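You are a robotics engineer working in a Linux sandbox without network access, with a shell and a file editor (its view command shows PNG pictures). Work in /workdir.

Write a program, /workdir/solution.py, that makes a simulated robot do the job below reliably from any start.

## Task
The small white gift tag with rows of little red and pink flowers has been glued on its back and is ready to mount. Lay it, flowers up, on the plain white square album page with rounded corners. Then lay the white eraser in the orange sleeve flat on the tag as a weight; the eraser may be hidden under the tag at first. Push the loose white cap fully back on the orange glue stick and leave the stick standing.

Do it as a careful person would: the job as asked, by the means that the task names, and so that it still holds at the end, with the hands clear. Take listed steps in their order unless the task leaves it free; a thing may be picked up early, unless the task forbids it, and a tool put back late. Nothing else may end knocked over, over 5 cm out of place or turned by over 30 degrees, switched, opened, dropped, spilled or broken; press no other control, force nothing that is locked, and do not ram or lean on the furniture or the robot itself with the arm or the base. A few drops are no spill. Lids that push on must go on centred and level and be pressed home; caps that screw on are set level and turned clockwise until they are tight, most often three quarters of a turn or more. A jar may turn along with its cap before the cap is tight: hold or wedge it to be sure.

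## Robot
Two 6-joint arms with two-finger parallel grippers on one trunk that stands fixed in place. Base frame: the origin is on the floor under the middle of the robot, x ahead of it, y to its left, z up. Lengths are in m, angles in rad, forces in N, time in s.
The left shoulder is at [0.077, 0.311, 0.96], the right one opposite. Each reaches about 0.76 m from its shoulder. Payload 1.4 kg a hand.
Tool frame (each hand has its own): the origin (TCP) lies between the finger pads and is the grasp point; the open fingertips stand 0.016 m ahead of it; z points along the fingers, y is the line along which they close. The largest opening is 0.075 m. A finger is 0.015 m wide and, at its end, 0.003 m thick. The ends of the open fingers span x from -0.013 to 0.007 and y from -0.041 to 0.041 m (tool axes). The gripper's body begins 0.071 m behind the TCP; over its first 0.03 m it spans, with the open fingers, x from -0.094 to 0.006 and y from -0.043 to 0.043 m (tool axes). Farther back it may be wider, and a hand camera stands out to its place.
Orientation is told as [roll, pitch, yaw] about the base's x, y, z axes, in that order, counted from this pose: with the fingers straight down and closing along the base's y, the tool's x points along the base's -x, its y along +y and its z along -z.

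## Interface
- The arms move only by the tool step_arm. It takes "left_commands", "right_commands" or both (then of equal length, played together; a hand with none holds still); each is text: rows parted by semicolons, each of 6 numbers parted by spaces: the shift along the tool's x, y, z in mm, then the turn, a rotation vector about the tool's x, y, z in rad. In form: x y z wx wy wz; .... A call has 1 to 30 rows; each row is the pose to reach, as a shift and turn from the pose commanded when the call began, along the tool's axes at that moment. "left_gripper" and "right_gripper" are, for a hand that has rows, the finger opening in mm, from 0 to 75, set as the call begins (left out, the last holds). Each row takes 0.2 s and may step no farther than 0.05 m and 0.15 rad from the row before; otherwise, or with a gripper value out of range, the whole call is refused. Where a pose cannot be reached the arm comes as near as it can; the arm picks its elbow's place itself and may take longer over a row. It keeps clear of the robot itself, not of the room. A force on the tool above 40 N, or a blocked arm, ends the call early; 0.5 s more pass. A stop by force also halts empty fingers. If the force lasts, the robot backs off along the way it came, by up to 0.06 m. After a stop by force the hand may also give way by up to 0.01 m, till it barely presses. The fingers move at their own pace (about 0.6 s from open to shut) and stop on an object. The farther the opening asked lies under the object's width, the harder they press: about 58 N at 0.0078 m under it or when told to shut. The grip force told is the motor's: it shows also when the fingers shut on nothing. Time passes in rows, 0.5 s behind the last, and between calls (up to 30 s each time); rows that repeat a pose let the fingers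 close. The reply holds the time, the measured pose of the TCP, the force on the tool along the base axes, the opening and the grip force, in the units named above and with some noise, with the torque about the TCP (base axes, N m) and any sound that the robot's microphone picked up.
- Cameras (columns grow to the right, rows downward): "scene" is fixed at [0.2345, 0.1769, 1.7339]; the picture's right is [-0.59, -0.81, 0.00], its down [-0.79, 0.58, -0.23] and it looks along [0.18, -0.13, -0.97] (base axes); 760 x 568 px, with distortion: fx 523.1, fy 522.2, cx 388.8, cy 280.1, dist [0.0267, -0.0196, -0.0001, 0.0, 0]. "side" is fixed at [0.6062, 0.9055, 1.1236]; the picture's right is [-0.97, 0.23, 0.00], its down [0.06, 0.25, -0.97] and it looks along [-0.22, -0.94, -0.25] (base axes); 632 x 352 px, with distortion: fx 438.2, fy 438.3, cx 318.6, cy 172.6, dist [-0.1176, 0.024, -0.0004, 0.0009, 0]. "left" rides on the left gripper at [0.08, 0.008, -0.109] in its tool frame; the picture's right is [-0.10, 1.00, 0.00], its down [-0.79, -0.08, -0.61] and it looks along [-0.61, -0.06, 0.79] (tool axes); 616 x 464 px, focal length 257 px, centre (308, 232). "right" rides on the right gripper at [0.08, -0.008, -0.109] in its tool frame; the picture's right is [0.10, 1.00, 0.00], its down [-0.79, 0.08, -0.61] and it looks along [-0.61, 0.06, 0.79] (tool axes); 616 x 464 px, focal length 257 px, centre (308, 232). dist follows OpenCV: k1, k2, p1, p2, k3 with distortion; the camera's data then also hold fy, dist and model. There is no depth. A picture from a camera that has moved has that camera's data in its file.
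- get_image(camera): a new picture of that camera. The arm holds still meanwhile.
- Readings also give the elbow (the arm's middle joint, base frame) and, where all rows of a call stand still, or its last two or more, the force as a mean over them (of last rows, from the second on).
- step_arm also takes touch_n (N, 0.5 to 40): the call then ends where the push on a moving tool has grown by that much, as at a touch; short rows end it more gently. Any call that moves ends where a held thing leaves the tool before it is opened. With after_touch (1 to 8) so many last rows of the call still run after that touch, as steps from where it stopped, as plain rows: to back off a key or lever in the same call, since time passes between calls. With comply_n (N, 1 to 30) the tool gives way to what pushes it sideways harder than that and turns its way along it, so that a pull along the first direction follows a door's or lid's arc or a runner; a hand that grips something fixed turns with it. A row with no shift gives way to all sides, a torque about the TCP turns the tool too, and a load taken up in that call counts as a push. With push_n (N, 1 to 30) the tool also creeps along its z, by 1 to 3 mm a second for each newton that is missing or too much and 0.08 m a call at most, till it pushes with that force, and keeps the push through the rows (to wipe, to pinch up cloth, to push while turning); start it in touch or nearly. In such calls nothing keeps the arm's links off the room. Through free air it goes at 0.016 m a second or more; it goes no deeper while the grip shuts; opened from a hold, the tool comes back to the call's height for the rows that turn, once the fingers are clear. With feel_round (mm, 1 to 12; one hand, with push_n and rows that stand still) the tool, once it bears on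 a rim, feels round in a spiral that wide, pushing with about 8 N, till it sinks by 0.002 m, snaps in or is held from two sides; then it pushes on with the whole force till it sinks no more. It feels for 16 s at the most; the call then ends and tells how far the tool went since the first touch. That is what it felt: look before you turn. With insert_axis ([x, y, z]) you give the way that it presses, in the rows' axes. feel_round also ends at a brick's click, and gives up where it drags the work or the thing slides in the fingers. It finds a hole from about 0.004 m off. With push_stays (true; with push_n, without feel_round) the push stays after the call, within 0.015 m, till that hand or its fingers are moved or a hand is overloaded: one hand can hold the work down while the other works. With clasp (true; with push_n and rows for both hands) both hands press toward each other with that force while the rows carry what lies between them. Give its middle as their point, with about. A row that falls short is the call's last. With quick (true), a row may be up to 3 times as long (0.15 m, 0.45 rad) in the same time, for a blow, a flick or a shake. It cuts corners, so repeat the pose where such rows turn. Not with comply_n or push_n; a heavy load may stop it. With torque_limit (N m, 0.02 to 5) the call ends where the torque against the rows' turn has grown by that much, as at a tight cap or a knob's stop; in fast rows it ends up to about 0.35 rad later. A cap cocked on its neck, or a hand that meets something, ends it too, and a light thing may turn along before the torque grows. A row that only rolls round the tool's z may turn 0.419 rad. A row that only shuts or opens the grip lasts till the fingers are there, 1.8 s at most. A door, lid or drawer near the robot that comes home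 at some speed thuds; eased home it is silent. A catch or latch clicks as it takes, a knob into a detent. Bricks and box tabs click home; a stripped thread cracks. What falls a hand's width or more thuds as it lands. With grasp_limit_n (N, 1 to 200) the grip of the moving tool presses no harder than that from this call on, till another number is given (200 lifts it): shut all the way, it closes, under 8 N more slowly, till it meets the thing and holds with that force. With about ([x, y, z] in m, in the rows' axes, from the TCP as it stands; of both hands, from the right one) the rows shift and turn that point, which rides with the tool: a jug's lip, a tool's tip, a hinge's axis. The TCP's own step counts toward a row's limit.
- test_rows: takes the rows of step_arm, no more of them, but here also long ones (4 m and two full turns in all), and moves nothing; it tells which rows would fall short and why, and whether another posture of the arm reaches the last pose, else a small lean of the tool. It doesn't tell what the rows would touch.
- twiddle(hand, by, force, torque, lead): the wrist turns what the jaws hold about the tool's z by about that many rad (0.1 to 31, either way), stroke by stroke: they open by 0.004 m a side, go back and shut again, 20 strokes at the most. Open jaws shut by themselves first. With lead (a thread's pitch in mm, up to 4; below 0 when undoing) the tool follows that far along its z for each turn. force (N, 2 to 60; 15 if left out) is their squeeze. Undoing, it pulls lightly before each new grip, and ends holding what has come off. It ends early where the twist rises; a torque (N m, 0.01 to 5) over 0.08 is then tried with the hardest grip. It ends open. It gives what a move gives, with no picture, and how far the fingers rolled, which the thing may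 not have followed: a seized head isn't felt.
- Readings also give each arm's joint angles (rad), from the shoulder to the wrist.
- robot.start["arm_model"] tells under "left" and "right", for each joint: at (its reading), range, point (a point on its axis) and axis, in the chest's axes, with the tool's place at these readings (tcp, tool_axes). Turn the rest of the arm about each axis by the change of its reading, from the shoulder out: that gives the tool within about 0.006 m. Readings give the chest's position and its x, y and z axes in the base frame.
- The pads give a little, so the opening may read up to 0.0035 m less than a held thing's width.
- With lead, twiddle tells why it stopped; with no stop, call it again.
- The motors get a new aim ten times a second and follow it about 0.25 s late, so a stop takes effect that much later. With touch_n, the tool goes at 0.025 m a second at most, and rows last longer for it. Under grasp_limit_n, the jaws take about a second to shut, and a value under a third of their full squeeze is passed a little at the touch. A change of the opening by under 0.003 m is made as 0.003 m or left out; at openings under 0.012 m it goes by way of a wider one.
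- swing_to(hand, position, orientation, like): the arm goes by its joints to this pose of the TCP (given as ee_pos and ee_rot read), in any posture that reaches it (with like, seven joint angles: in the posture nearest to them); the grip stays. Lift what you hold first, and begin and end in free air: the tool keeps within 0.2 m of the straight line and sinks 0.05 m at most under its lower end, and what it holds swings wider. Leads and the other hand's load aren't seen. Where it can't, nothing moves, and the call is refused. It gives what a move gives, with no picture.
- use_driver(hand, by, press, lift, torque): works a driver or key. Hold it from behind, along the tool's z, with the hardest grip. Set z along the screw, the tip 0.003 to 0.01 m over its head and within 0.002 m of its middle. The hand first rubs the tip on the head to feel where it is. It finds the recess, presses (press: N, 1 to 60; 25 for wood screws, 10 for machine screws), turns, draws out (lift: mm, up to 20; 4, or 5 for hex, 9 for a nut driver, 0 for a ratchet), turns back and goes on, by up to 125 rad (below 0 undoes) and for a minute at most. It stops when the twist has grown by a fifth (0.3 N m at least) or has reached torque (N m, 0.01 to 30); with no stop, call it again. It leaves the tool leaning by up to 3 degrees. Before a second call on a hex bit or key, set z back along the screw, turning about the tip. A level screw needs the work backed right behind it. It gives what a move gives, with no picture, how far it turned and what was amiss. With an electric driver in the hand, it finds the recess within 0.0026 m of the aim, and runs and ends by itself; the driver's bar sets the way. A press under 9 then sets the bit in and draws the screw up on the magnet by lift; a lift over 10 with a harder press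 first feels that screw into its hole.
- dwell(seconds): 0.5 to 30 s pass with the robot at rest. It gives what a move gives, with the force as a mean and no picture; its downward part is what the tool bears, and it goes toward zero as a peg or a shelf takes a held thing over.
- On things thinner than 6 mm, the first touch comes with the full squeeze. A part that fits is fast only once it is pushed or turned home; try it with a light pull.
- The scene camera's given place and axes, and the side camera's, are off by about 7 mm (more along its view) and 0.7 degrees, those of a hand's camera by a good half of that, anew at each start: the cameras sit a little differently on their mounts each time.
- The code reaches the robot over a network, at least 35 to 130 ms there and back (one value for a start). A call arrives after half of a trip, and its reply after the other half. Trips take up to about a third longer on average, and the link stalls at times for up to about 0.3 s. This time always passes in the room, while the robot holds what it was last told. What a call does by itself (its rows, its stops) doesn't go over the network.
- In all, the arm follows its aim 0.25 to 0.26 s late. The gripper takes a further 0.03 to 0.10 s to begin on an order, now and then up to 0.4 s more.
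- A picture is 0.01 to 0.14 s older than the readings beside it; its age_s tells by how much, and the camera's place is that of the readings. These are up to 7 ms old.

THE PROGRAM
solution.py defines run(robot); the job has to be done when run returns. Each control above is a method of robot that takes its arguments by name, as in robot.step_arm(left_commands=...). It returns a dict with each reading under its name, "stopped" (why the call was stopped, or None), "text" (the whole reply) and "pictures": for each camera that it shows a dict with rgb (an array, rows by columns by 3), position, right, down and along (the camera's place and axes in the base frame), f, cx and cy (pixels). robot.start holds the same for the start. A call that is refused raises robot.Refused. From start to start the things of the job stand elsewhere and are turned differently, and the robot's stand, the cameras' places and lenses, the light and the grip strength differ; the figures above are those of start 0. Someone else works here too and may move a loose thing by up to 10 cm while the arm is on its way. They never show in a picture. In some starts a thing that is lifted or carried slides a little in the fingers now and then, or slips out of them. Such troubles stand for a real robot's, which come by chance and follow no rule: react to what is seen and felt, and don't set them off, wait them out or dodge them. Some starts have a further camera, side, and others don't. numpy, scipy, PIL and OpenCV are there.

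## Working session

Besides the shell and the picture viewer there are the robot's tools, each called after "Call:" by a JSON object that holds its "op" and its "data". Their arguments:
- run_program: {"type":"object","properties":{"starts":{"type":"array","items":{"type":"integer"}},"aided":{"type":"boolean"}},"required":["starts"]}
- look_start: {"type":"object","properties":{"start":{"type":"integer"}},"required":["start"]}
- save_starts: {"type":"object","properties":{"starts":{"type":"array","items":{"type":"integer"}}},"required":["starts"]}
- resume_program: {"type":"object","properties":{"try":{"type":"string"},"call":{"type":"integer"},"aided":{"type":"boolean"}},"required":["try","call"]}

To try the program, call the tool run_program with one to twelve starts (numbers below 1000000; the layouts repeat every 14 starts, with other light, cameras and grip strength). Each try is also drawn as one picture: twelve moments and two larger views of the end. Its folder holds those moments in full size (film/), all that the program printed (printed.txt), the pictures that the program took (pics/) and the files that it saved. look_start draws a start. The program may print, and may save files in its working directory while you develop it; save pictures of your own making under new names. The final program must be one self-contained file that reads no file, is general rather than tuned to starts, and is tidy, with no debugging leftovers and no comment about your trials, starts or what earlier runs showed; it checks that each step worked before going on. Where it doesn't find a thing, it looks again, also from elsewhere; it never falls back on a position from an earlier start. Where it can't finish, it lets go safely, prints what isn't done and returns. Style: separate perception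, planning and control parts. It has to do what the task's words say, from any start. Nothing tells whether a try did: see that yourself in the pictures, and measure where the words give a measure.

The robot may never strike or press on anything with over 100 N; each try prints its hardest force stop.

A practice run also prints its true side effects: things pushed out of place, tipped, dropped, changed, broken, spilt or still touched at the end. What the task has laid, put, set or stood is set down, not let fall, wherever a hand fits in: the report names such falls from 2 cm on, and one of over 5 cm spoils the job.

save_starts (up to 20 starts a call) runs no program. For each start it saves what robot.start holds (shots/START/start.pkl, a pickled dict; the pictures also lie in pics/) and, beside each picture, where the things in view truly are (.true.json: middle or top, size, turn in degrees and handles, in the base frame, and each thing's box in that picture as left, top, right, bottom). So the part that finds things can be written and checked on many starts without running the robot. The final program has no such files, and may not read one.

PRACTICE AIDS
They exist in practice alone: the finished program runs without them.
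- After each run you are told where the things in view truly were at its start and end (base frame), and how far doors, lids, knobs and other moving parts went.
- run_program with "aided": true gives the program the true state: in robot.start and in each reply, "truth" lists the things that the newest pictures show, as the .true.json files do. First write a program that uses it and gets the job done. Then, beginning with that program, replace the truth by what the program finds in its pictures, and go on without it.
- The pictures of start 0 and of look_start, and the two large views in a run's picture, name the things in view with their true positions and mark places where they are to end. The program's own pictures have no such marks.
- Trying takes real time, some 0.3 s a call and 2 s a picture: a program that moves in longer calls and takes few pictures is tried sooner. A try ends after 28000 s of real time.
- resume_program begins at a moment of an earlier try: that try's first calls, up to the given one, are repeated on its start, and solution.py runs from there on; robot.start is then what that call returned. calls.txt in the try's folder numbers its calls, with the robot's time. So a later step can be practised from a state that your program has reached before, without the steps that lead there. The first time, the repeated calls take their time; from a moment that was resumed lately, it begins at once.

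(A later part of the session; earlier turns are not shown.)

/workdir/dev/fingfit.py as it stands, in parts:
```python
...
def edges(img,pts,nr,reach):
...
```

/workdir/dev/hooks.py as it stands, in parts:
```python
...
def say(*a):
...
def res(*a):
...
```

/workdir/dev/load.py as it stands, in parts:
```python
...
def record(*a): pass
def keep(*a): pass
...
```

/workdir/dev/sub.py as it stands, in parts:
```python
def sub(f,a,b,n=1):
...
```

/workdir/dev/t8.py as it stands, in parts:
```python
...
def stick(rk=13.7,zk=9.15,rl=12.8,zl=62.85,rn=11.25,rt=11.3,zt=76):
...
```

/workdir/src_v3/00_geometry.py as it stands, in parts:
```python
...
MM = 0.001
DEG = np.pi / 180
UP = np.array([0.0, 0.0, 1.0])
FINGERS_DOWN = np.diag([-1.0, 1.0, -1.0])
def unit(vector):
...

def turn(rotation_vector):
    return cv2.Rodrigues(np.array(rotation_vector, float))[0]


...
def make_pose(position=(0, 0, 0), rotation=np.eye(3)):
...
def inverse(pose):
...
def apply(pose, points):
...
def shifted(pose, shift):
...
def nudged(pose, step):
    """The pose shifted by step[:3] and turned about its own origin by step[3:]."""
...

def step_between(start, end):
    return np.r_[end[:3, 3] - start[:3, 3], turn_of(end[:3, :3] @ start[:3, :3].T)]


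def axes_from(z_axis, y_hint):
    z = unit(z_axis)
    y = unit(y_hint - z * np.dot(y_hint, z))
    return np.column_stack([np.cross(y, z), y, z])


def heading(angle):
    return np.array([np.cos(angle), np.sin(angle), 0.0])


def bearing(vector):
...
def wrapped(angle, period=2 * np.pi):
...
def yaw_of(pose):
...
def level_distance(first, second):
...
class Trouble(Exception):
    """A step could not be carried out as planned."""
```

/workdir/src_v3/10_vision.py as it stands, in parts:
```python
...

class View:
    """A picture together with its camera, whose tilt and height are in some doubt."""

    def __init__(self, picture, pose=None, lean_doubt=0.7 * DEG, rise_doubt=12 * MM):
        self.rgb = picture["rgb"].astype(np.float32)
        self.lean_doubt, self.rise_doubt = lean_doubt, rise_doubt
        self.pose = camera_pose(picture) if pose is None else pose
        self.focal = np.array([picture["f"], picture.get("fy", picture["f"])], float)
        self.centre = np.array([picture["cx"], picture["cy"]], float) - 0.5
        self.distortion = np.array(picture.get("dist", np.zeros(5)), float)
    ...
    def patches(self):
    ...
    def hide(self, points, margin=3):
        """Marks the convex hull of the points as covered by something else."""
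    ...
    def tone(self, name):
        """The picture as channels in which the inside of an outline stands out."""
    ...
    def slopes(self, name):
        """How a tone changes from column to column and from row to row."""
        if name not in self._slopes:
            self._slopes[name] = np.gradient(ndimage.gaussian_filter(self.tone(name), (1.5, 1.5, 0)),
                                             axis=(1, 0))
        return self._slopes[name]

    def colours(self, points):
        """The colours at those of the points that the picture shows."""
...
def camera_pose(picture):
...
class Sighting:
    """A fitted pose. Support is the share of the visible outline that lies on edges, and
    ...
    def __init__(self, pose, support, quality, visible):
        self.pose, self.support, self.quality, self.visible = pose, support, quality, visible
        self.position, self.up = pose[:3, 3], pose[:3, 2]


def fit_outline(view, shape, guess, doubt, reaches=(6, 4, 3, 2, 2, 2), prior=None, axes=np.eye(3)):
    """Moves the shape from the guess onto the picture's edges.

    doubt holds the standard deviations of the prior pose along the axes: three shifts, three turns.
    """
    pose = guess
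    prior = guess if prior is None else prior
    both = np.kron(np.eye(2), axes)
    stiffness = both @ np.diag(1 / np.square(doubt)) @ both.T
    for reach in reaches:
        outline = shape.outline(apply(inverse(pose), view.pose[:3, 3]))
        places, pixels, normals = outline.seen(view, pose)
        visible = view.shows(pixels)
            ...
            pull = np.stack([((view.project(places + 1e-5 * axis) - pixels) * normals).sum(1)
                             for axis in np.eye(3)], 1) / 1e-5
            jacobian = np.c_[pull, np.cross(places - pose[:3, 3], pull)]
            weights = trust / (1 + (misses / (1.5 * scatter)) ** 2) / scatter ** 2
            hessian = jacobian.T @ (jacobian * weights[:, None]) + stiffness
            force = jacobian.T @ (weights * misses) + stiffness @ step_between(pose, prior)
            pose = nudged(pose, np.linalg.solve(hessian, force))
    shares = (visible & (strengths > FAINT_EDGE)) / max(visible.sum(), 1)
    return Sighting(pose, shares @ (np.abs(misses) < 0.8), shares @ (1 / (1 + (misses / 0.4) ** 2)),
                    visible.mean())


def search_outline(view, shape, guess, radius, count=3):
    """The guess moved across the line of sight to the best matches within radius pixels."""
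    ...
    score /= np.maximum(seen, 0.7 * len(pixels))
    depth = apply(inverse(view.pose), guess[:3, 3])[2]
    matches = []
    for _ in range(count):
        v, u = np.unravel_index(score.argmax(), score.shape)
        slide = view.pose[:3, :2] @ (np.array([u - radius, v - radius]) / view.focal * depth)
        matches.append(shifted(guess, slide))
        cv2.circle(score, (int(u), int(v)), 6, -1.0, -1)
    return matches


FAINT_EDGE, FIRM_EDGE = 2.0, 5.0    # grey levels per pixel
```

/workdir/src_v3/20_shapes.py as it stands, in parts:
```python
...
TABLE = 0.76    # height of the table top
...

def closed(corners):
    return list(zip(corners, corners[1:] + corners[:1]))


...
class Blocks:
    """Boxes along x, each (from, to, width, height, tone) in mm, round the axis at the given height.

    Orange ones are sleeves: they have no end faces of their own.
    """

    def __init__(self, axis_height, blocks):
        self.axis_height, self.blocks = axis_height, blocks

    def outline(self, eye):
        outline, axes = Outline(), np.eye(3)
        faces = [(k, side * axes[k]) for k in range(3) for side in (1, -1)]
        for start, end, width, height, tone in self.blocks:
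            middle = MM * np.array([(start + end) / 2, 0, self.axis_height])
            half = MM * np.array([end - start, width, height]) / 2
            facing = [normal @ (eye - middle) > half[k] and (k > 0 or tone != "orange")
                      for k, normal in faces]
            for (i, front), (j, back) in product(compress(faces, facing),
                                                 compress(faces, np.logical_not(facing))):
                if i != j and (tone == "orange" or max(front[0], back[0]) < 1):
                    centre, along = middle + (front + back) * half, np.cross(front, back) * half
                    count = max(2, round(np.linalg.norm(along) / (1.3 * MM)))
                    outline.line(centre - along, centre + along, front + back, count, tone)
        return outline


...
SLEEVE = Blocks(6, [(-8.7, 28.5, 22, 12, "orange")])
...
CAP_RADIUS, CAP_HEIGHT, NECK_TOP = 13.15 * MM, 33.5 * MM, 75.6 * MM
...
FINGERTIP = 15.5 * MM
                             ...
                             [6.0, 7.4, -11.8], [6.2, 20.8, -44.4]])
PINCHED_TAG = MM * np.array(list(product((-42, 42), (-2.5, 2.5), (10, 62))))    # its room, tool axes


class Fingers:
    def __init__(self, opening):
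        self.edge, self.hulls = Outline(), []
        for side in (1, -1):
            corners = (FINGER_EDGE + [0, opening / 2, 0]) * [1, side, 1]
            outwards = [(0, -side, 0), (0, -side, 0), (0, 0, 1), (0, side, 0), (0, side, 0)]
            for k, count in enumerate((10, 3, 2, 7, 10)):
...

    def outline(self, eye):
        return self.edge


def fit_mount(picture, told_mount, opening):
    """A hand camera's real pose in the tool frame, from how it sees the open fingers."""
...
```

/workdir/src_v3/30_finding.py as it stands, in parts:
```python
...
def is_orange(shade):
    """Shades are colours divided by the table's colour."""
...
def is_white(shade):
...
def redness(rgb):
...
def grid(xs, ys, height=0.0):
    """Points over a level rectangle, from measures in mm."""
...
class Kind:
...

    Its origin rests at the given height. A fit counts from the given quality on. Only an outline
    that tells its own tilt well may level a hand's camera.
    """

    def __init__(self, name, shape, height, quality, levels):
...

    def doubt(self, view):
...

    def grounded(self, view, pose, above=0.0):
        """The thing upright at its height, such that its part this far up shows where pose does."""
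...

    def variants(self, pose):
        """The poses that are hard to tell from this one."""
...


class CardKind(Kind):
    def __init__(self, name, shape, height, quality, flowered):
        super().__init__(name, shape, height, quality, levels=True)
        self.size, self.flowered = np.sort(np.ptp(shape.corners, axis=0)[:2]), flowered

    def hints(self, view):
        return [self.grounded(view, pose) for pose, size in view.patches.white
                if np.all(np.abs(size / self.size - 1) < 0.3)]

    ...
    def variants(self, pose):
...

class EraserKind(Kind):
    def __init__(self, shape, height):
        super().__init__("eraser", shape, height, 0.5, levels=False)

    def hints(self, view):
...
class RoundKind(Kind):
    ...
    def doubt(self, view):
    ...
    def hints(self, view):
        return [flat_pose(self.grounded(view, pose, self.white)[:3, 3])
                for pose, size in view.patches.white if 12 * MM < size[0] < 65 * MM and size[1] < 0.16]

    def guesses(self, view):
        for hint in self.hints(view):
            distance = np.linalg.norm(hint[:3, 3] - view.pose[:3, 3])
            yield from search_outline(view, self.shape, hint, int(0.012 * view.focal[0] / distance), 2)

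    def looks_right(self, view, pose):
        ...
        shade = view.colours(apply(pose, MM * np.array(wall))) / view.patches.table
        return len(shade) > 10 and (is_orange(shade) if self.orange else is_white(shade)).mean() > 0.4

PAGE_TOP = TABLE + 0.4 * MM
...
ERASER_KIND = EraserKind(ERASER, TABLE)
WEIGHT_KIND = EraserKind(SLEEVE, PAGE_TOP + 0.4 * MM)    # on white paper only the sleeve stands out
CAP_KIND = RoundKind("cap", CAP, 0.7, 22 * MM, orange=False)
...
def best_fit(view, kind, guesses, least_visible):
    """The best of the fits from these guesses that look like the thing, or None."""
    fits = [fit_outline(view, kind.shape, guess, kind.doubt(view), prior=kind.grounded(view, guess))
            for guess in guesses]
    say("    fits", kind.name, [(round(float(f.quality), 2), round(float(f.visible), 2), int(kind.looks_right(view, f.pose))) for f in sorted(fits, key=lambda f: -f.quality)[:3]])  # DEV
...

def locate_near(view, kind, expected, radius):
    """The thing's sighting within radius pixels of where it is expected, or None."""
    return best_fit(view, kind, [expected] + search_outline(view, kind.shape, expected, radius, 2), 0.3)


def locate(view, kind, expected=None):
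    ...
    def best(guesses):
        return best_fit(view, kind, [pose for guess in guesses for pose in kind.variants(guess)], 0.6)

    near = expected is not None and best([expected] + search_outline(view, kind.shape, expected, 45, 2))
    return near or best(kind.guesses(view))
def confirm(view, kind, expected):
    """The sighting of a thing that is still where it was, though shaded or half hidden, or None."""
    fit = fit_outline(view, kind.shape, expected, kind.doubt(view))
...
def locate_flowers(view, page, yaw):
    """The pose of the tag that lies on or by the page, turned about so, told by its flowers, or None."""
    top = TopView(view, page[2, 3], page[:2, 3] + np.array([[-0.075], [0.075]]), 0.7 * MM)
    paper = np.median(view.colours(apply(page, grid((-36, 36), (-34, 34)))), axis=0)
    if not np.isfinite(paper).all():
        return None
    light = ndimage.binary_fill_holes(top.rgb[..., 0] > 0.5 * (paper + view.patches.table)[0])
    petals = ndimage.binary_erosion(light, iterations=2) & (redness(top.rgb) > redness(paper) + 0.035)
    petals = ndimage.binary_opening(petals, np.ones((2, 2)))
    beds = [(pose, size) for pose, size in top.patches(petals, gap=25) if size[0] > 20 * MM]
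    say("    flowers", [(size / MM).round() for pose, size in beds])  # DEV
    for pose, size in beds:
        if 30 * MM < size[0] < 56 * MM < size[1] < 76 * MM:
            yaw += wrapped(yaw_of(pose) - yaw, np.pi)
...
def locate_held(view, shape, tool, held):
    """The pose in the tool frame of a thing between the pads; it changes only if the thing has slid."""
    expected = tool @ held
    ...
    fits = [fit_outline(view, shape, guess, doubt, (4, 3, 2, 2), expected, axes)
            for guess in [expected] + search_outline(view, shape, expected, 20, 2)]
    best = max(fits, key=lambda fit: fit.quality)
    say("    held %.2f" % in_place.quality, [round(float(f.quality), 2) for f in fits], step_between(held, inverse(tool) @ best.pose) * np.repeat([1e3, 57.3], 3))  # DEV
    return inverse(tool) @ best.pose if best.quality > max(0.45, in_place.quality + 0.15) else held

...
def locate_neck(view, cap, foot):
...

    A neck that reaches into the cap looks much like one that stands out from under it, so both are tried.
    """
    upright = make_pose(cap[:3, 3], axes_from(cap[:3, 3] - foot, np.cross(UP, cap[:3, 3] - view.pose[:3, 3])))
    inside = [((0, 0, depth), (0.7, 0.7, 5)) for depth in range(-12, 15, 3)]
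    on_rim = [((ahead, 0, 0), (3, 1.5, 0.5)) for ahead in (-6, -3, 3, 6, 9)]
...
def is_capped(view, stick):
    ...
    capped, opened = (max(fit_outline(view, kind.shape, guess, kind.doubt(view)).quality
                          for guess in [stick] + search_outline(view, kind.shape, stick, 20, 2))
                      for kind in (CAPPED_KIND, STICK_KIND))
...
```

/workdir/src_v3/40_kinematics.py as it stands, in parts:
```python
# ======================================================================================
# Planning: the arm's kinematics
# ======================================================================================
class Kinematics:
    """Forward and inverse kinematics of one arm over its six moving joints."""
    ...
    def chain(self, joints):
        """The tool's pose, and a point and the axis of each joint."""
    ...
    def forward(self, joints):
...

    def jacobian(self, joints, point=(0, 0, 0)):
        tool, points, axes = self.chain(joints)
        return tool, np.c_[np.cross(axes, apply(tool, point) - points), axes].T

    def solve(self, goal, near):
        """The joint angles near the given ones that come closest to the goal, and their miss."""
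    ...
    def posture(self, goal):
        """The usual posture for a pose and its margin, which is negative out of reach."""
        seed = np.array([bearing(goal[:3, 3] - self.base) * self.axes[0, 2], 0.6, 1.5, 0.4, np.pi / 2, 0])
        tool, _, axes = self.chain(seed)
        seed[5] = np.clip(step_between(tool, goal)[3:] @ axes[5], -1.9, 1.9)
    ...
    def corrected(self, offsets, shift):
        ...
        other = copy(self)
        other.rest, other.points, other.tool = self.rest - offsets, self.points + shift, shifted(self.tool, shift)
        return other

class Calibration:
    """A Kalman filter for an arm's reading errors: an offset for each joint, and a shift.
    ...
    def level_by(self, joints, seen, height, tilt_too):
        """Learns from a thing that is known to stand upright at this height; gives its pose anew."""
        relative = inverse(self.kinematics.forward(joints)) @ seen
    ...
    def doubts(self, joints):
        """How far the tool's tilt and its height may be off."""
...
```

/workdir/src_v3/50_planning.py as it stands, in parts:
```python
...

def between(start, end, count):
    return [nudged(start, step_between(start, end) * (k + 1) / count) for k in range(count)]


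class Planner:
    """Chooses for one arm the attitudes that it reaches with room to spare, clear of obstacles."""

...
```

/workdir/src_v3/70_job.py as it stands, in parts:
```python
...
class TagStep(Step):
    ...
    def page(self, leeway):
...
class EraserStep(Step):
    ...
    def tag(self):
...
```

```bash
cd /workdir && cat dev/sub.py; cat > /tmp/tidy1.py <<'EOF'
import sys; sys.path.insert(0,'/workdir/dev')
from sub import sub
g='src/00_geometry.py'
sub(g,'''def turn(rotation_vector):
''','''def turn(rotation_vector):
    """The rotation matrix of a rotation vector; turn_of goes the other way."""
''')
sub(g,'''def step_between(start, end):
''','''def step_between(start, end):
    """The step that nudges one pose to the other."""
''')
sub(g,'''def heading(angle):
''','''def heading(angle):
    """The level unit vector at this angle from the x axis; bearing goes the other way."""
''')
sub(g,'''def axes_from(z_axis, y_hint):''','''def between(start, end, count):
    """Evenly spaced poses after the start, up to and with the end."""
    return [nudged(start, step_between(start, end) * (k + 1) / count) for k in range(count)]


def axes_from(z_axis, y_hint):''')
sub('src/50_planning.py','''def between(start, end, count):
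    return [nudged(start, step_between(start, end) * (k + 1) / count) for k in range(count)]


''','')
v='src/10_vision.py'
sub(v,'''    return matches


FAINT_EDGE, FIRM_EDGE = 2.0, 5.0    # grey levels per pixel
''','''    return matches
''')
sub(v,'''class View:
''','''FAINT_EDGE, FIRM_EDGE = 2.0, 5.0    # grey levels per pixel


class View:
''')
sub(v,'''            self._slopes[name] = np.gradient(ndimage.gaussian_filter(self.tone(name), (1.5, 1.5, 0)),
                                             axis=(1, 0))''','''            blurred = ndimage.gaussian_filter(self.tone(name), (1.5, 1.5, 0))
            self._slopes[name] = np.gradient(blurred, axis=(1, 0))''')
sub(v,'''def fit_outline(view, shape, guess, doubt, reaches=(6, 4, 3, 2, 2, 2), prior=None, axes=np.eye(3)):
    """Moves the shape from the guess onto the picture's edges.

    doubt holds the standard deviations of the prior pose along the axes: three shifts, three turns.
''','''def fit_outline(view, shape, guess, doubt, reaches=(6, 4, 3, 2, 2, 2), prior=None, axes=np.eye(3)):
    """Moves the shape from the guess onto the picture's edges, sought within ever fewer pixels.

    doubt holds the standard deviations of the prior pose along the axes: three shifts, three turns.
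''')
sub(v,'''    return Sighting(pose, shares @ (np.abs(misses) < 0.8), shares @ (1 / (1 + (misses / 0.4) ** 2)),
                    visible.mean())''','''    support, quality = shares @ (np.abs(misses) < 0.8), shares @ (1 / (1 + (misses / 0.4) ** 2))
    return Sighting(pose, support, quality, visible.mean())''')
sub(v,'''        self.position, self.up = pose[:3, 3], pose[:3, 2]
''','''        self.position = pose[:3, 3]
''')
s='src/20_shapes.py'
sub(s,'''    """Boxes along x, each (from, to, width, height, tone) in mm, round the axis at the given height.
''','''    """Boxes along x, each (from, to, width, height, tone) in mm, round an axis at the given height.
''')
sub(s,'''PINCHED_TAG = MM * np.array(list(product((-42, 42), (-2.5, 2.5), (10, 62))))    # its room, tool axes
''','''# The room that the tag takes between the shut fingers, in the tool's axes.
PINCHED_TAG = MM * np.array(list(product((-42, 42), (-2.5, 2.5), (10, 62))))
''')
sub(s,'''class Fingers:
''','''class Fingers:
    """Both fingers at an opening: their outline, and convex hulls of them and of the palm."""

''')
sub(s,'''def closed(corners):
''','''def closed(corners):
    """The sides of a polygon."""
''')
f='src/30_finding.py'
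sub(f,'''                for pose, size in view.patches.white if 12 * MM < size[0] < 65 * MM and size[1] < 0.16]''',
'''                for pose, size in view.patches.white
                if 12 * MM < size[0] < 65 * MM and size[1] < 160 * MM]''')
sub(f,'''            distance = np.linalg.norm(hint[:3, 3] - view.pose[:3, 3])
            yield from search_outline(view, self.shape, hint, int(0.012 * view.focal[0] / distance), 2)''',
'''            radius = 12 * MM * view.focal[0] / np.linalg.norm(hint[:3, 3] - view.pose[:3, 3])
            yield from search_outline(view, self.shape, hint, int(radius), 2)''')
sub(f,'''        return len(shade) > 10 and (is_orange(shade) if self.orange else is_white(shade)).mean() > 0.4''',
'''        fitting = is_orange(shade) if self.orange else is_white(shade)
        return len(shade) > 10 and fitting.mean() > 0.4''')
sub(f,'''WEIGHT_KIND = EraserKind(SLEEVE, PAGE_TOP + 0.4 * MM)    # on white paper only the sleeve stands out''',
'''WEIGHT_KIND = EraserKind(SLEEVE, PAGE_TOP + 0.4 * MM)    # on paper only the sleeve stands out''')
sub(f,'''    fits = [fit_outline(view, kind.shape, guess, kind.doubt(view), prior=kind.grounded(view, guess))
            for guess in guesses]''','''    doubt = kind.doubt(view)
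    fits = [fit_outline(view, kind.shape, guess, doubt, prior=kind.grounded(view, guess))
            for guess in guesses]''')
sub(f,'''def locate_near(view, kind, expected, radius):
    """The thing's sighting within radius pixels of where it is expected, or None."""
    return best_fit(view, kind, [expected] + search_outline(view, kind.shape, expected, radius, 2), 0.3)
''','''def guesses_round(view, shape, expected, radius):
    """The expected pose and the best matches within radius pixels of it."""
    return [expected] + search_outline(view, shape, expected, radius, 2)


def locate_near(view, kind, expected, radius):
    """The thing's sighting within radius pixels of where it is expected, or None."""
    return best_fit(view, kind, guesses_round(view, kind.shape, expected, radius), 0.3)
''')
sub(f,'''        return best_fit(view, kind, [pose for guess in guesses for pose in kind.variants(guess)], 0.6)

    near = expected is not None and best([expected] + search_outline(view, kind.shape, expected, 45, 2))''',
'''        variants = [pose for guess in guesses for pose in kind.variants(guess)]
        return best_fit(view, kind, variants, 0.6)

    near = expected is not None and best(guesses_round(view, kind.shape, expected, 45))''')
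sub(f,'''    """The sighting of a thing that is still where it was, though shaded or half hidden, or None."""''',
'''    """The sighting of a thing that is still in place, though shaded or half hidden, or None."""''')
sub(f,'''    """The pose of the tag that lies on or by the page, turned about so, told by its flowers, or None."""''',
'''    """The pose of the tag on or by the page, told by its flowers, or None; yaw is roughly known."""''')
sub(f,'''    paper = np.median(view.colours(apply(page, grid((-36, 36), (-34, 34)))), axis=0)
    if not np.isfinite(paper).all():
        return None
''','''    colours = view.colours(apply(page, grid((-36, 36), (-34, 34))))
    if len(colours) < 50:
        return None
    paper = np.median(colours, axis=0)
''')
sub(f,'''    petals = ndimage.binary_erosion(light, iterations=2) & (redness(top.rgb) > redness(paper) + 0.035)
    petals = ndimage.binary_opening(petals, np.ones((2, 2)))
    beds = [(pose, size) for pose, size in top.patches(petals, gap=25) if size[0] > 20 * MM]
    say("    flowers", [(size / MM).round() for pose, size in beds])  # DEV
    for pose, size in beds:
''','''    red = redness(top.rgb) > redness(paper) + 0.035
    petals = ndimage.binary_opening(red & ndimage.binary_erosion(light, iterations=2), np.ones((2, 2)))
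    for pose, size in top.patches(petals, gap=25):
        say("    flowers", (size / MM).round())  # DEV
''')
sub(f,'''    petals = ndimage.binary_opening(red & ndimage.binary_erosion(light, iterations=2), np.ones((2, 2)))
''','''    inner = ndimage.binary_erosion(light, iterations=2)
    petals = ndimage.binary_opening(red & inner, np.ones((2, 2)))
''')
sub(f,'''    """The pose in the tool frame of a thing between the pads; it changes only if the thing has slid."""''',
'''    """The pose in the tool frame of a thing between the pads; it changes if the thing has slid."""''')
sub(f,'''            for guess in [expected] + search_outline(view, shape, expected, 20, 2)]''','''            for guess in guesses_round(view, shape, expected, 20)]''')
sub(f,'''    return inverse(tool) @ best.pose if best.quality > max(0.45, in_place.quality + 0.15) else held''',
'''    has_slid = best.quality > max(0.45, in_place.quality + 0.15)
    return inverse(tool) @ best.pose if has_slid else held''')
sub(f,'''    A neck that reaches into the cap looks much like one that stands out from under it, so both are tried.
    """
    upright = make_pose(cap[:3, 3], axes_from(cap[:3, 3] - foot, np.cross(UP, cap[:3, 3] - view.pose[:3, 3])))
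''','''    A neck inside the cap looks much like one that stands out from under it, so both are tried:
    each is a place and its doubt, in mm from the cap's mouth.
    """
    mouth = cap[:3, 3]
    upright = make_pose(mouth, axes_from(mouth - foot, np.cross(UP, mouth - view.pose[:3, 3])))
''')
sub(f,'''                          for guess in [stick] + search_outline(view, kind.shape, stick, 20, 2))''','''                          for guess in guesses_round(view, kind.shape, stick, 20))''')
sub(f,'''class CardKind(Kind):
''','''class CardKind(Kind):
    """A white card, plain or with flowers."""

''')
sub(f,'''class EraserKind(Kind):
''','''class EraserKind(Kind):
    """An orange sleeve with white rubber standing out of one end."""

''')
sub(f,'''    Its origin rests at the given height. A fit counts from the given quality on. Only an outline
    that tells its own tilt well may level a hand's camera.
''','''    Its origin rests at the given height. A fit counts from the given quality on. Only an outline
    that tells its own tilt well may level a hand's camera. Each sort of thing gives `hints` (rough
    places in a view), `guesses` (poses to fit from) and `looks_right` (a test of the colours).
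''')
k='src/40_kinematics.py'
sub(k,'''        seed = np.array([bearing(goal[:3, 3] - self.base) * self.axes[0, 2], 0.6, 1.5, 0.4, np.pi / 2, 0])
''','''        swivel = bearing(goal[:3, 3] - self.base) * self.axes[0, 2]
        seed = np.array([swivel, 0.6, 1.5, 0.4, np.pi / 2, 0])
''')
sub(k,'''        other.rest, other.points, other.tool = self.rest - offsets, self.points + shift, shifted(self.tool, shift)
''','''        other.rest = self.rest - offsets
        other.points, other.tool = self.points + shift, shifted(self.tool, shift)
''')
sub(k,'''        """Learns from a thing that is known to stand upright at this height; gives its pose anew."""''',
'''        """Learns from a thing that stands upright at this height, and gives its pose anew."""''')
sub(k,'''    def jacobian(self, joints, point=(0, 0, 0)):
''','''    def jacobian(self, joints, point=(0, 0, 0)):
        """The tool's pose, and how the joints shift and turn a point that rides with it."""
''')
sub(k,'''# Planning: the arm's kinematics''','''# Planning: the arm's kinematics and their calibration''')
EOF
python3 /tmp/tidy1.py; grep -n "\.up\b" src/*.py dev/hooks.py
```

```text
def sub(f,a,b,n=1):
    f='/workdir/'+f
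    s=open(f).read(); assert a in s,(f,a); open(f,'w').write(s.replace(a,b) if n==0 else s.replace(a,b,n))
```

```bash
cd /workdir && cat > src/50_planning.py <<'EOF'

# ======================================================================================
# Planning: hand poses, and the choice between them
# ======================================================================================

SAFE_HEIGHT = TABLE + 0.14    # the tool passes over everything in the work area
FULL_OPENING = 75 * MM
TAG_OPENING = 14 * MM
CAP_OPENING = 42 * MM
TAG_AHEAD = 42 * MM           # how far the held tag stands out of the fingertips
HOOK_TILT = 22                # degrees that the cap leans while it is hooked over the neck
TIP = (0, 0, FINGERTIP)       # the point between the fingertips, in the tool's axes
CAMERA = MM * np.array([80, 0, -109])


class Attitude:
    """How a hand is turned: where its fingers head, how steeply they dip, and its roll."""

    def __init__(self, yaw, dip, roll=0.0):
        self.yaw, self.dip, self.ahead = yaw, dip, heading(yaw)
        along = np.cos(dip) * self.ahead - np.sin(dip) * UP
        self.rotation = turn(along * roll) @ axes_from(along, heading(yaw + np.pi / 2))

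    def at(self, thing, ahead, up, point=(0, 0, 0)):
        """The tool pose with its point this many mm ahead of the thing and above the table."""
        target = np.r_[thing[:2, 3], TABLE] + MM * (ahead * self.ahead + up * UP)
        return make_pose(target - self.rotation @ point, self.rotation)


class Pinch(Attitude):
    """One finger above the other, to hold a card by its faces."""

    def __init__(self, yaw, dip):
        super().__init__(yaw, dip, np.pi / 2)

    def tip_at(self, thing, ahead, up, opening=TAG_OPENING):
        """The same as `at` for the inner edge of the lower fingertip."""
        return self.at(thing, ahead, up, (0, -opening / 2, FINGERTIP))

    def laying(self, page, lift=0.0):
        """The held tag's far edge is this many mm over its place on the page."""
        return shifted(self.lowering(page, self.dip, 0), lift * MM * UP)

    def lowering(self, page, slope, opening):
        """The tag slopes by this angle from the fingertip to its far edge, which is in place."""
        ahead, up = 25 - TAG_AHEAD / MM * np.cos(slope), 1 + TAG_AHEAD / MM * np.sin(slope)
        return self.tip_at(page, ahead, up, opening)


def filled(corners):
    """The corners of a convex part and points between them."""
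    shares = np.linspace(0, 1, 6)[:, None]
    return np.vstack([one + shares * (other - one) for one, other in combinations(corners, 2)])


# The gripper's body, the wrist and the camera's bracket, as boxes in the tool's axes.
HAND_BODY = MM * np.vstack([filled(np.array(list(product(*spans)), float)) for spans in (
    ((7, -94), (-50, 50), (-68, -120)), ((0, -90), (-40, 40), (-120, -220)),
    ((0, 92), (-18, 18), (-100, -122)))])


def gap(points, obstacles):
    """The points' least distance from standing things, each given by its foot and its height."""
    gaps = [np.maximum(np.hypot(*(points - foot)[:, :2].T) - 14 * MM, points[:, 2] - TABLE - height)
            for foot, height in obstacles]
    return np.min(gaps, initial=1.0)


def clearance(poses, opening, obstacles):
    """How far the hand keeps from the obstacles and from the table."""
    fingers = np.vstack([filled(hull) for hull in Fingers(opening).hulls[:4]])
    body = np.vstack([apply(pose, HAND_BODY) for pose in poses])
    points = np.vstack([body] + [apply(pose, fingers) for pose in poses])
    return min(gap(points, obstacles), 3 * (body[:, 2].min() - TABLE))


class Planner:
    """Chooses for one arm the attitudes that it reaches with room to spare, clear of obstacles."""

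    def __init__(self, kinematics, obstacles):
        self.kinematics, self.obstacles = kinematics, obstacles

    def outward(self, pose):
        """The bearing from the shoulder to the pose."""
        return bearing(pose[:3, 3] - self.kinematics.base)

    def facing(self, yaw, pose):
        """Of the two ways along a line, the one that leads away from the shoulder."""
        return self.outward(pose) + wrapped(yaw - self.outward(pose), np.pi)

    def margin(self, pose):
        return self.kinematics.posture(pose)[1]

    def comfort(self, poses, opening, passed=()):
        """1 where all is well with room to spare, below 0 where the poses can't be taken."""
        room = clearance([*poses, *passed], opening, self.obstacles)
        return min(1, min(map(self.margin, poses)) / 0.15, room / 0.02)

    @staticmethod
    def best(options, comfort, what):
        """Of the options, each (drawback, choice), the one with the most comfort less drawback."""
        top_score, top_choice = -np.inf, None
        for drawback, choice in sorted(options, key=lambda option: option[0]):
            if 1 - drawback <= top_score:
                break
            ease = comfort(choice)
            if ease > 0 and ease - drawback > top_score:
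                top_score, top_choice = ease - drawback, choice
        if top_choice is None:
            raise Trouble(f"the arm finds no way to {what}")
        say("  plan", what, "score %.2f" % top_score, [(round(a.yaw / DEG), round(a.dip / DEG)) for a in np.atleast_1d(top_choice)])  # DEV
        return top_choice

    def looking(self, place):
        """A pose at the safe height from which the hand's camera sees the place and round it."""
        up = (SAFE_HEIGHT - TABLE) / MM
        poses = [Attitude(self.outward(place), dip * DEG).at(place, -back, up)
                 for dip, back in ((66, 40), (58, 65), (50, 100), (42, 150), (36, 200))]
        return next((pose for pose in poses if self.margin(pose) > 0.05), poses[-1])

    def tag_pick(self, tag):
        """The lower finger goes under a long edge of the tag."""
        def comfort(pinch):
            poses = [pinch.tip_at(tag, -36, 4), pinch.tip_at(tag, -15, 45)]
            return self.comfort(poses, TAG_OPENING)

        options = [((dip - 31) / 30 + abs(skew) / 60,
                    Pinch(yaw_of(tag) + (side + skew) * DEG, dip * DEG))
                   for side, dip, skew in product((0, 180), (31, 35, 40, 45), (0, -15, 15))]
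        return self.best(options, comfort, "take the tag")

    def tag_lay(self, page, start):
        """The tag is to lie as square with the page as the arm allows."""
        def comfort(pinch):
            poses = [pinch.laying(page, 30), pinch.laying(page), pinch.tip_at(page, -45, 10)]
            return self.comfort(poses, TAG_OPENING, between(start, poses[0], 4))

        options = []
        for side, skew in product((0, 90, 180, 270), (0, -10, 10, -20, 20, -32, 32, 45)):
            yaw = yaw_of(page) + (side + skew) * DEG
            aside = abs(wrapped(yaw - self.outward(page)))
            options += [(abs(skew) / 70 + (dip - 31) / 60 + aside / 5, Pinch(yaw, dip * DEG))
                        for dip in (31, 40, 50) if aside < 72 * DEG]
        return self.best(options, comfort, "lay the tag")

    def eraser_lays(self, tag, dip):
        """The options to lay the eraser, which is best laid along the tag."""
        return [(abs(skew) / 90, Attitude(self.facing(yaw_of(tag), tag) + skew * DEG, dip))
                for skew in (0, -12, 12, -24, 24, -45, 45)]

    def eraser_comfort(self, attitude, place):
        return self.comfort([attitude.at(place, 0, up) for up in (17, 55)], FULL_OPENING)

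    def eraser_pick(self, eraser, tag):
        """It is taken by its ends, with a dip at which it can be laid on the tag, too."""
        def comfort(pair):
            return min(self.eraser_comfort(pair[0], eraser), self.eraser_comfort(pair[1], tag))

        yaw = self.facing(yaw_of(eraser) + np.pi / 2, eraser)
        options = [(abs(dip - 62) / 80 + drawback, (Attitude(yaw, dip * DEG), laying))
                   for dip in (82, 72, 62, 55, 48, 42, 37)
                   for drawback, laying in self.eraser_lays(tag, dip * DEG)]
        return self.best(options, comfort, "move the eraser")[0]

    def eraser_lay(self, tag, dip):
        return self.best(self.eraser_lays(tag, dip),
                         lambda laying: self.eraser_comfort(laying, tag), "lay the eraser")

    def capping_comfort(self, stick, dip):
        return self.margin(Attitude(self.outward(stick), dip).at(stick, 0, 136)) / 0.12

    def cap_pick(self, cap, stick):
        """It is taken in the camera's sight, with a dip at which it can be held over the stick."""
        def comfort(taking):
            poses = [taking.at(cap, 0, up) for up in (28, 70)]
            sight = np.vstack([np.linspace(apply(pose, CAMERA), cap[:3, 3] + height * UP, 16)
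                               for pose in poses for height in (0, CAP_HEIGHT)])
            return min(gap(sight, self.obstacles) / 0.012 - 0.5, self.comfort(poses, CAP_OPENING),
                       self.capping_comfort(stick, taking.dip))

        options = [(max((66 - dip) / 60, (dip - 66) / 30) + abs(skew) / 150,
                    Attitude(self.outward(cap) + skew * DEG, dip * DEG))
                   for dip in (82, 74, 66, 62, 58, 54, 50, 45, 40) for skew in range(-108, 109, 12)]
        return self.best(options, comfort, "move the cap")

EOF
cat > src/60_control.py <<'EOF'

# ======================================================================================
# Control
# ======================================================================================

JOINT_STIFFNESS = np.array([80.0, 80.0, 80.0, 10.0, 10.0, 10.0])    # N m per rad
MOST_ROWS, LONGEST_SHIFT, LONGEST_TURN = 30, 0.045, 0.14            # of a call, and of its rows


class Arm:
    """One arm with its gripper and camera. It leads each joint by that joint's friction."""

    def __init__(self, robot, side):
        self.robot, self.side = robot, side
        self.motors = Kinematics(robot.start, side)    # the arm as its readings tell it
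        self.calibration = Calibration(self.motors)
        self.reading = self.joints = self.opening = None
        self.parked, self.sounds = False, ""
        self.load = None      # the pose of what the fingers hold, in the tool frame
        self.source = None    # the tool's pose where it took that
        self.read(robot.start)
        self.aim = self.reading
        picture = robot.start["pictures"][side]
        self.mount = fit_mount(picture, inverse(self.reading) @ camera_pose(picture), self.opening)

    def read(self, reply):
        def reading(name):
            return np.array(reply[f"{self.side}_{name}"], float)

        rotation = Rotation.from_euler("xyz", reading("ee_rot")).as_matrix() @ FINGERS_DOWN
        self.reading = make_pose(reading("ee_pos"), rotation)
        joints = reading("joint angles")[self.motors.moving]
        self.joints = self.motors.solve(self.reading, joints)[0]
        self.opening = float(reading("width"))
        self.sounds += str(reply.get("heard", ""))

    def order(self, control, aim, **arguments):
        """Calls one of the robot's controls, which is to leave the hand with this aim."""
        try:
            reply = control(**arguments)
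        except self.robot.Refused as refusal:
            raise Trouble(f"the {self.side} arm refused a move ({refusal})") from refusal
        self.read(reply)
        self.aim, self.parked = aim, False
        record(self, reply)  # DEV
        if reply["stopped"]:
            self.aim = self.reading
            if "held thing left" in reply["stopped"]:
                self.load = None
            raise Trouble(f"the {self.side} arm was {reply['stopped']}")

    @property
    def kinematics(self):
        """The arm as it really is, as far as the camera has shown."""
        return self.calibration.kinematics

    @property
    def pose(self):
        return self.kinematics.forward(self.joints)

    def look(self):
        """A view from the hand's camera with the fingers left out."""
        picture = self.robot.get_image(camera=self.side)["pictures"][self.side]
        view = View(picture, self.pose @ self.mount, *self.calibration.doubts(self.joints))
        keep(view, picture, self)  # DEV
        for hull in Fingers(self.opening).hulls:
            view.hide(apply(self.pose, hull), 2)
        return view

    def friction(self):
        """How far each joint trails its aim; the shoulder's share grows with its load."""
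        wrist = self.kinematics.chain(self.joints)[1][3]
        reach = level_distance(wrist, self.kinematics.base)
        return np.array([2.5, 4 + 27 * reach, 6.0, 4.0, 4.5, 4.5]) * 1e-3

    def play(self, aims, opening=None, **options):
        """Commands these poses, one to a row."""
        path = []
        for last, aim in zip([self.aim, *aims], aims):
            path += between(last, aim, steps_needed(last, aim, LONGEST_SHIFT, LONGEST_TURN))
        if opening is not None:
            options[f"{self.side}_gripper"] = opening / MM
        for first in range(0, len(path), MOST_ROWS):
            poses = path[first:first + MOST_ROWS]
            rows = [step_between(np.eye(4), inverse(self.aim) @ pose) for pose in poses]
            options[f"{self.side}_commands"] = "; ".join(
                "%.3f %.3f %.3f %.6f %.6f %.6f" % (*row[:3] / MM, *row[3:]) for row in rows)
            self.order(self.robot.step_arm, poses[-1], **options)

    def follow(self, poses, hold=0, **options):
        """Leads the tool through these poses, and holds the last for so many rows."""
        friction, joints, aims = self.friction(), self.joints, []
        lead = np.zeros(6)
        for pose in poses:
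            following = self.kinematics.solve(pose, joints)[0]
            lead = np.clip(lead + (following - joints) / 0.002 * friction, -friction, friction)
            joints = following
            aims.append(self.motors.forward(joints + lead))
        self.play(aims + aims[-1:] * hold, **options)

    def move(self, *goals, pace=0.012, **options):
        """Goes straight from goal to goal, by pace metres a row."""
        path = [self.pose]
        for goal in goals:
            path += between(path[-1], goal, steps_needed(path[-1], goal, pace, 0.08))
        self.follow(path[1:], **options)

    def lift(self, height, **options):
        self.move(shifted(self.pose, height * UP), **options)

    def settle(self, goal, tolerance, point=(0, 0, 0), tries=6):
        """Corrects until the tool's point lies within the tolerance (level, upward) of the goal.

        Where the hand rests on something, the goal is raised a little.
        """
        for _ in range(tries):
            before = apply(self.pose, point)
            miss = apply(goal, point) - before
            if np.hypot(*miss[:2]) <= tolerance[0] and abs(miss[2]) <= tolerance[1]:
                return
            self.move(goal, pace=0.005)
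            progress = np.linalg.norm(apply(self.pose, point) - before)
            if np.linalg.norm(miss) > 3 * MM and progress < 0.5 * MM:
                goal = shifted(goal, 1.5 * MM * UP)
                self.move(shifted(goal, 2 * MM * UP), pace=0.005)
                res("  rests")  # DEV
        if np.linalg.norm(apply(goal, point) - apply(self.pose, point)) > 6 * MM:
            raise Trouble(f"the {self.side} hand does not get to its place")

    def press(self, poses, point, force):
        """Takes these poses while it pushes straight down through the tool's point, by leading the
        soft joints beyond them."""
        joints, goals = self.joints, []
        lead = self.friction() * [0, 0.8, 0.4, 0, 0, 0]
        for pose in poses:
            joints = self.kinematics.solve(pose, joints)[0]
            torques = self.kinematics.jacobian(joints, point)[1][:3].T @ (-force * UP)
            goals.append(joints + torques / JOINT_STIFFNESS + lead)
        start = self.motors.solve(self.aim, self.joints)[0]
        ramp = [start + (goals[0] - start) * share for share in (0.25, 0.5, 0.75)]
        self.play([self.motors.forward(aim) for aim in ramp + goals + goals[-1:]])

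    def grip(self, opening, rows=2, **options):
        self.play([self.aim] * rows, opening, **options)

    def swing(self, pose):
        """Goes through free air by the joints and comes to rest."""
        joints = self.kinematics.posture(pose)[0]
        goal = self.motors.forward(joints)
        like = np.zeros(len(self.motors.moving))
        like[self.motors.moving] = joints
        angles = Rotation.from_matrix(goal[:3, :3] @ FINGERS_DOWN).as_euler("xyz")
        self.order(self.robot.swing_to, goal, hand=self.side, position=goal[:3, 3].tolist(),
                   orientation=angles.tolist(), like=like.tolist())
        self.play([goal])

    def aloft(self, pose):
        """The pose raised to the safe height, and drawn back where the arm's reach asks for it."""
        raised = shifted(pose, max(0, SAFE_HEIGHT - pose[2, 3]) * UP)
        inward = unit((self.kinematics.base - pose[:3, 3]) * [1, 1, 0])
        options = [shifted(raised, back * inward) for back in (0, 0.02, 0.04, 0.07)]
        return next((near for near in options if self.kinematics.posture(near)[1] > 0), raised)

    def climb(self):
        if self.pose[2, 3] < SAFE_HEIGHT - 0.02:
            self.move(self.aloft(self.pose))

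    def travel(self, pose):
        """Goes to a pose by way of the safe height."""
        self.climb()
        self.swing(self.aloft(pose))
        if pose[2, 3] < SAFE_HEIGHT - 0.01:
            self.move(pose, hold=1)

    def park(self):
        """Takes the hand out of the other arm's and the scene camera's way."""
        if not self.parked:
            self.climb()
            self.swing(make_pose([0.27, 0.47 if self.side == "left" else -0.47, 1.0], FINGERS_DOWN))
            self.parked = True

EOF
python3 - <<'EOF'
import sys; sys.path.insert(0,'/workdir/dev')
from sub import sub
sub('src/00_geometry.py','''def axes_from(z_axis, y_hint):''','''def steps_needed(start, end, longest_shift, longest_turn):
    shift, rotation = np.linalg.norm(step_between(start, end).reshape(2, 3), axis=1)
    return int(max(shift / longest_shift, rotation / longest_turn)) + 1


def axes_from(z_axis, y_hint):''')
EOF
tail -c 200 src/40_kinematics.py | cat -A | tail -3; head -3 src/30_finding.py | cat -A; grep -h "stopped in" runs/0[23]*/dev.txt | grep TEXT | sed 's/row [0-9]*/row N/' | cut -c1-150 | sort | uniq -c | sort -rn | head
```

```text
        rows = self.sensitivity(joints)$
        spread = np.sqrt(np.diag(rows @ self.covariance @ rows.T))$
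        return spread[3:5].max() + 0.6 * DEG, spread[2] + 1.5 * MM$
$
# ======================================================================================$
# Perception: finding the things$
      3     TEXT ['stopped in row N (left hand): the held thing left the tool; the commanded pose is now the measured one']
      1     TEXT ['stops so far: 1', 'stopped in row N (right hand): the arm was blocked (hand on something outside); the commanded pose is now the measured o
```

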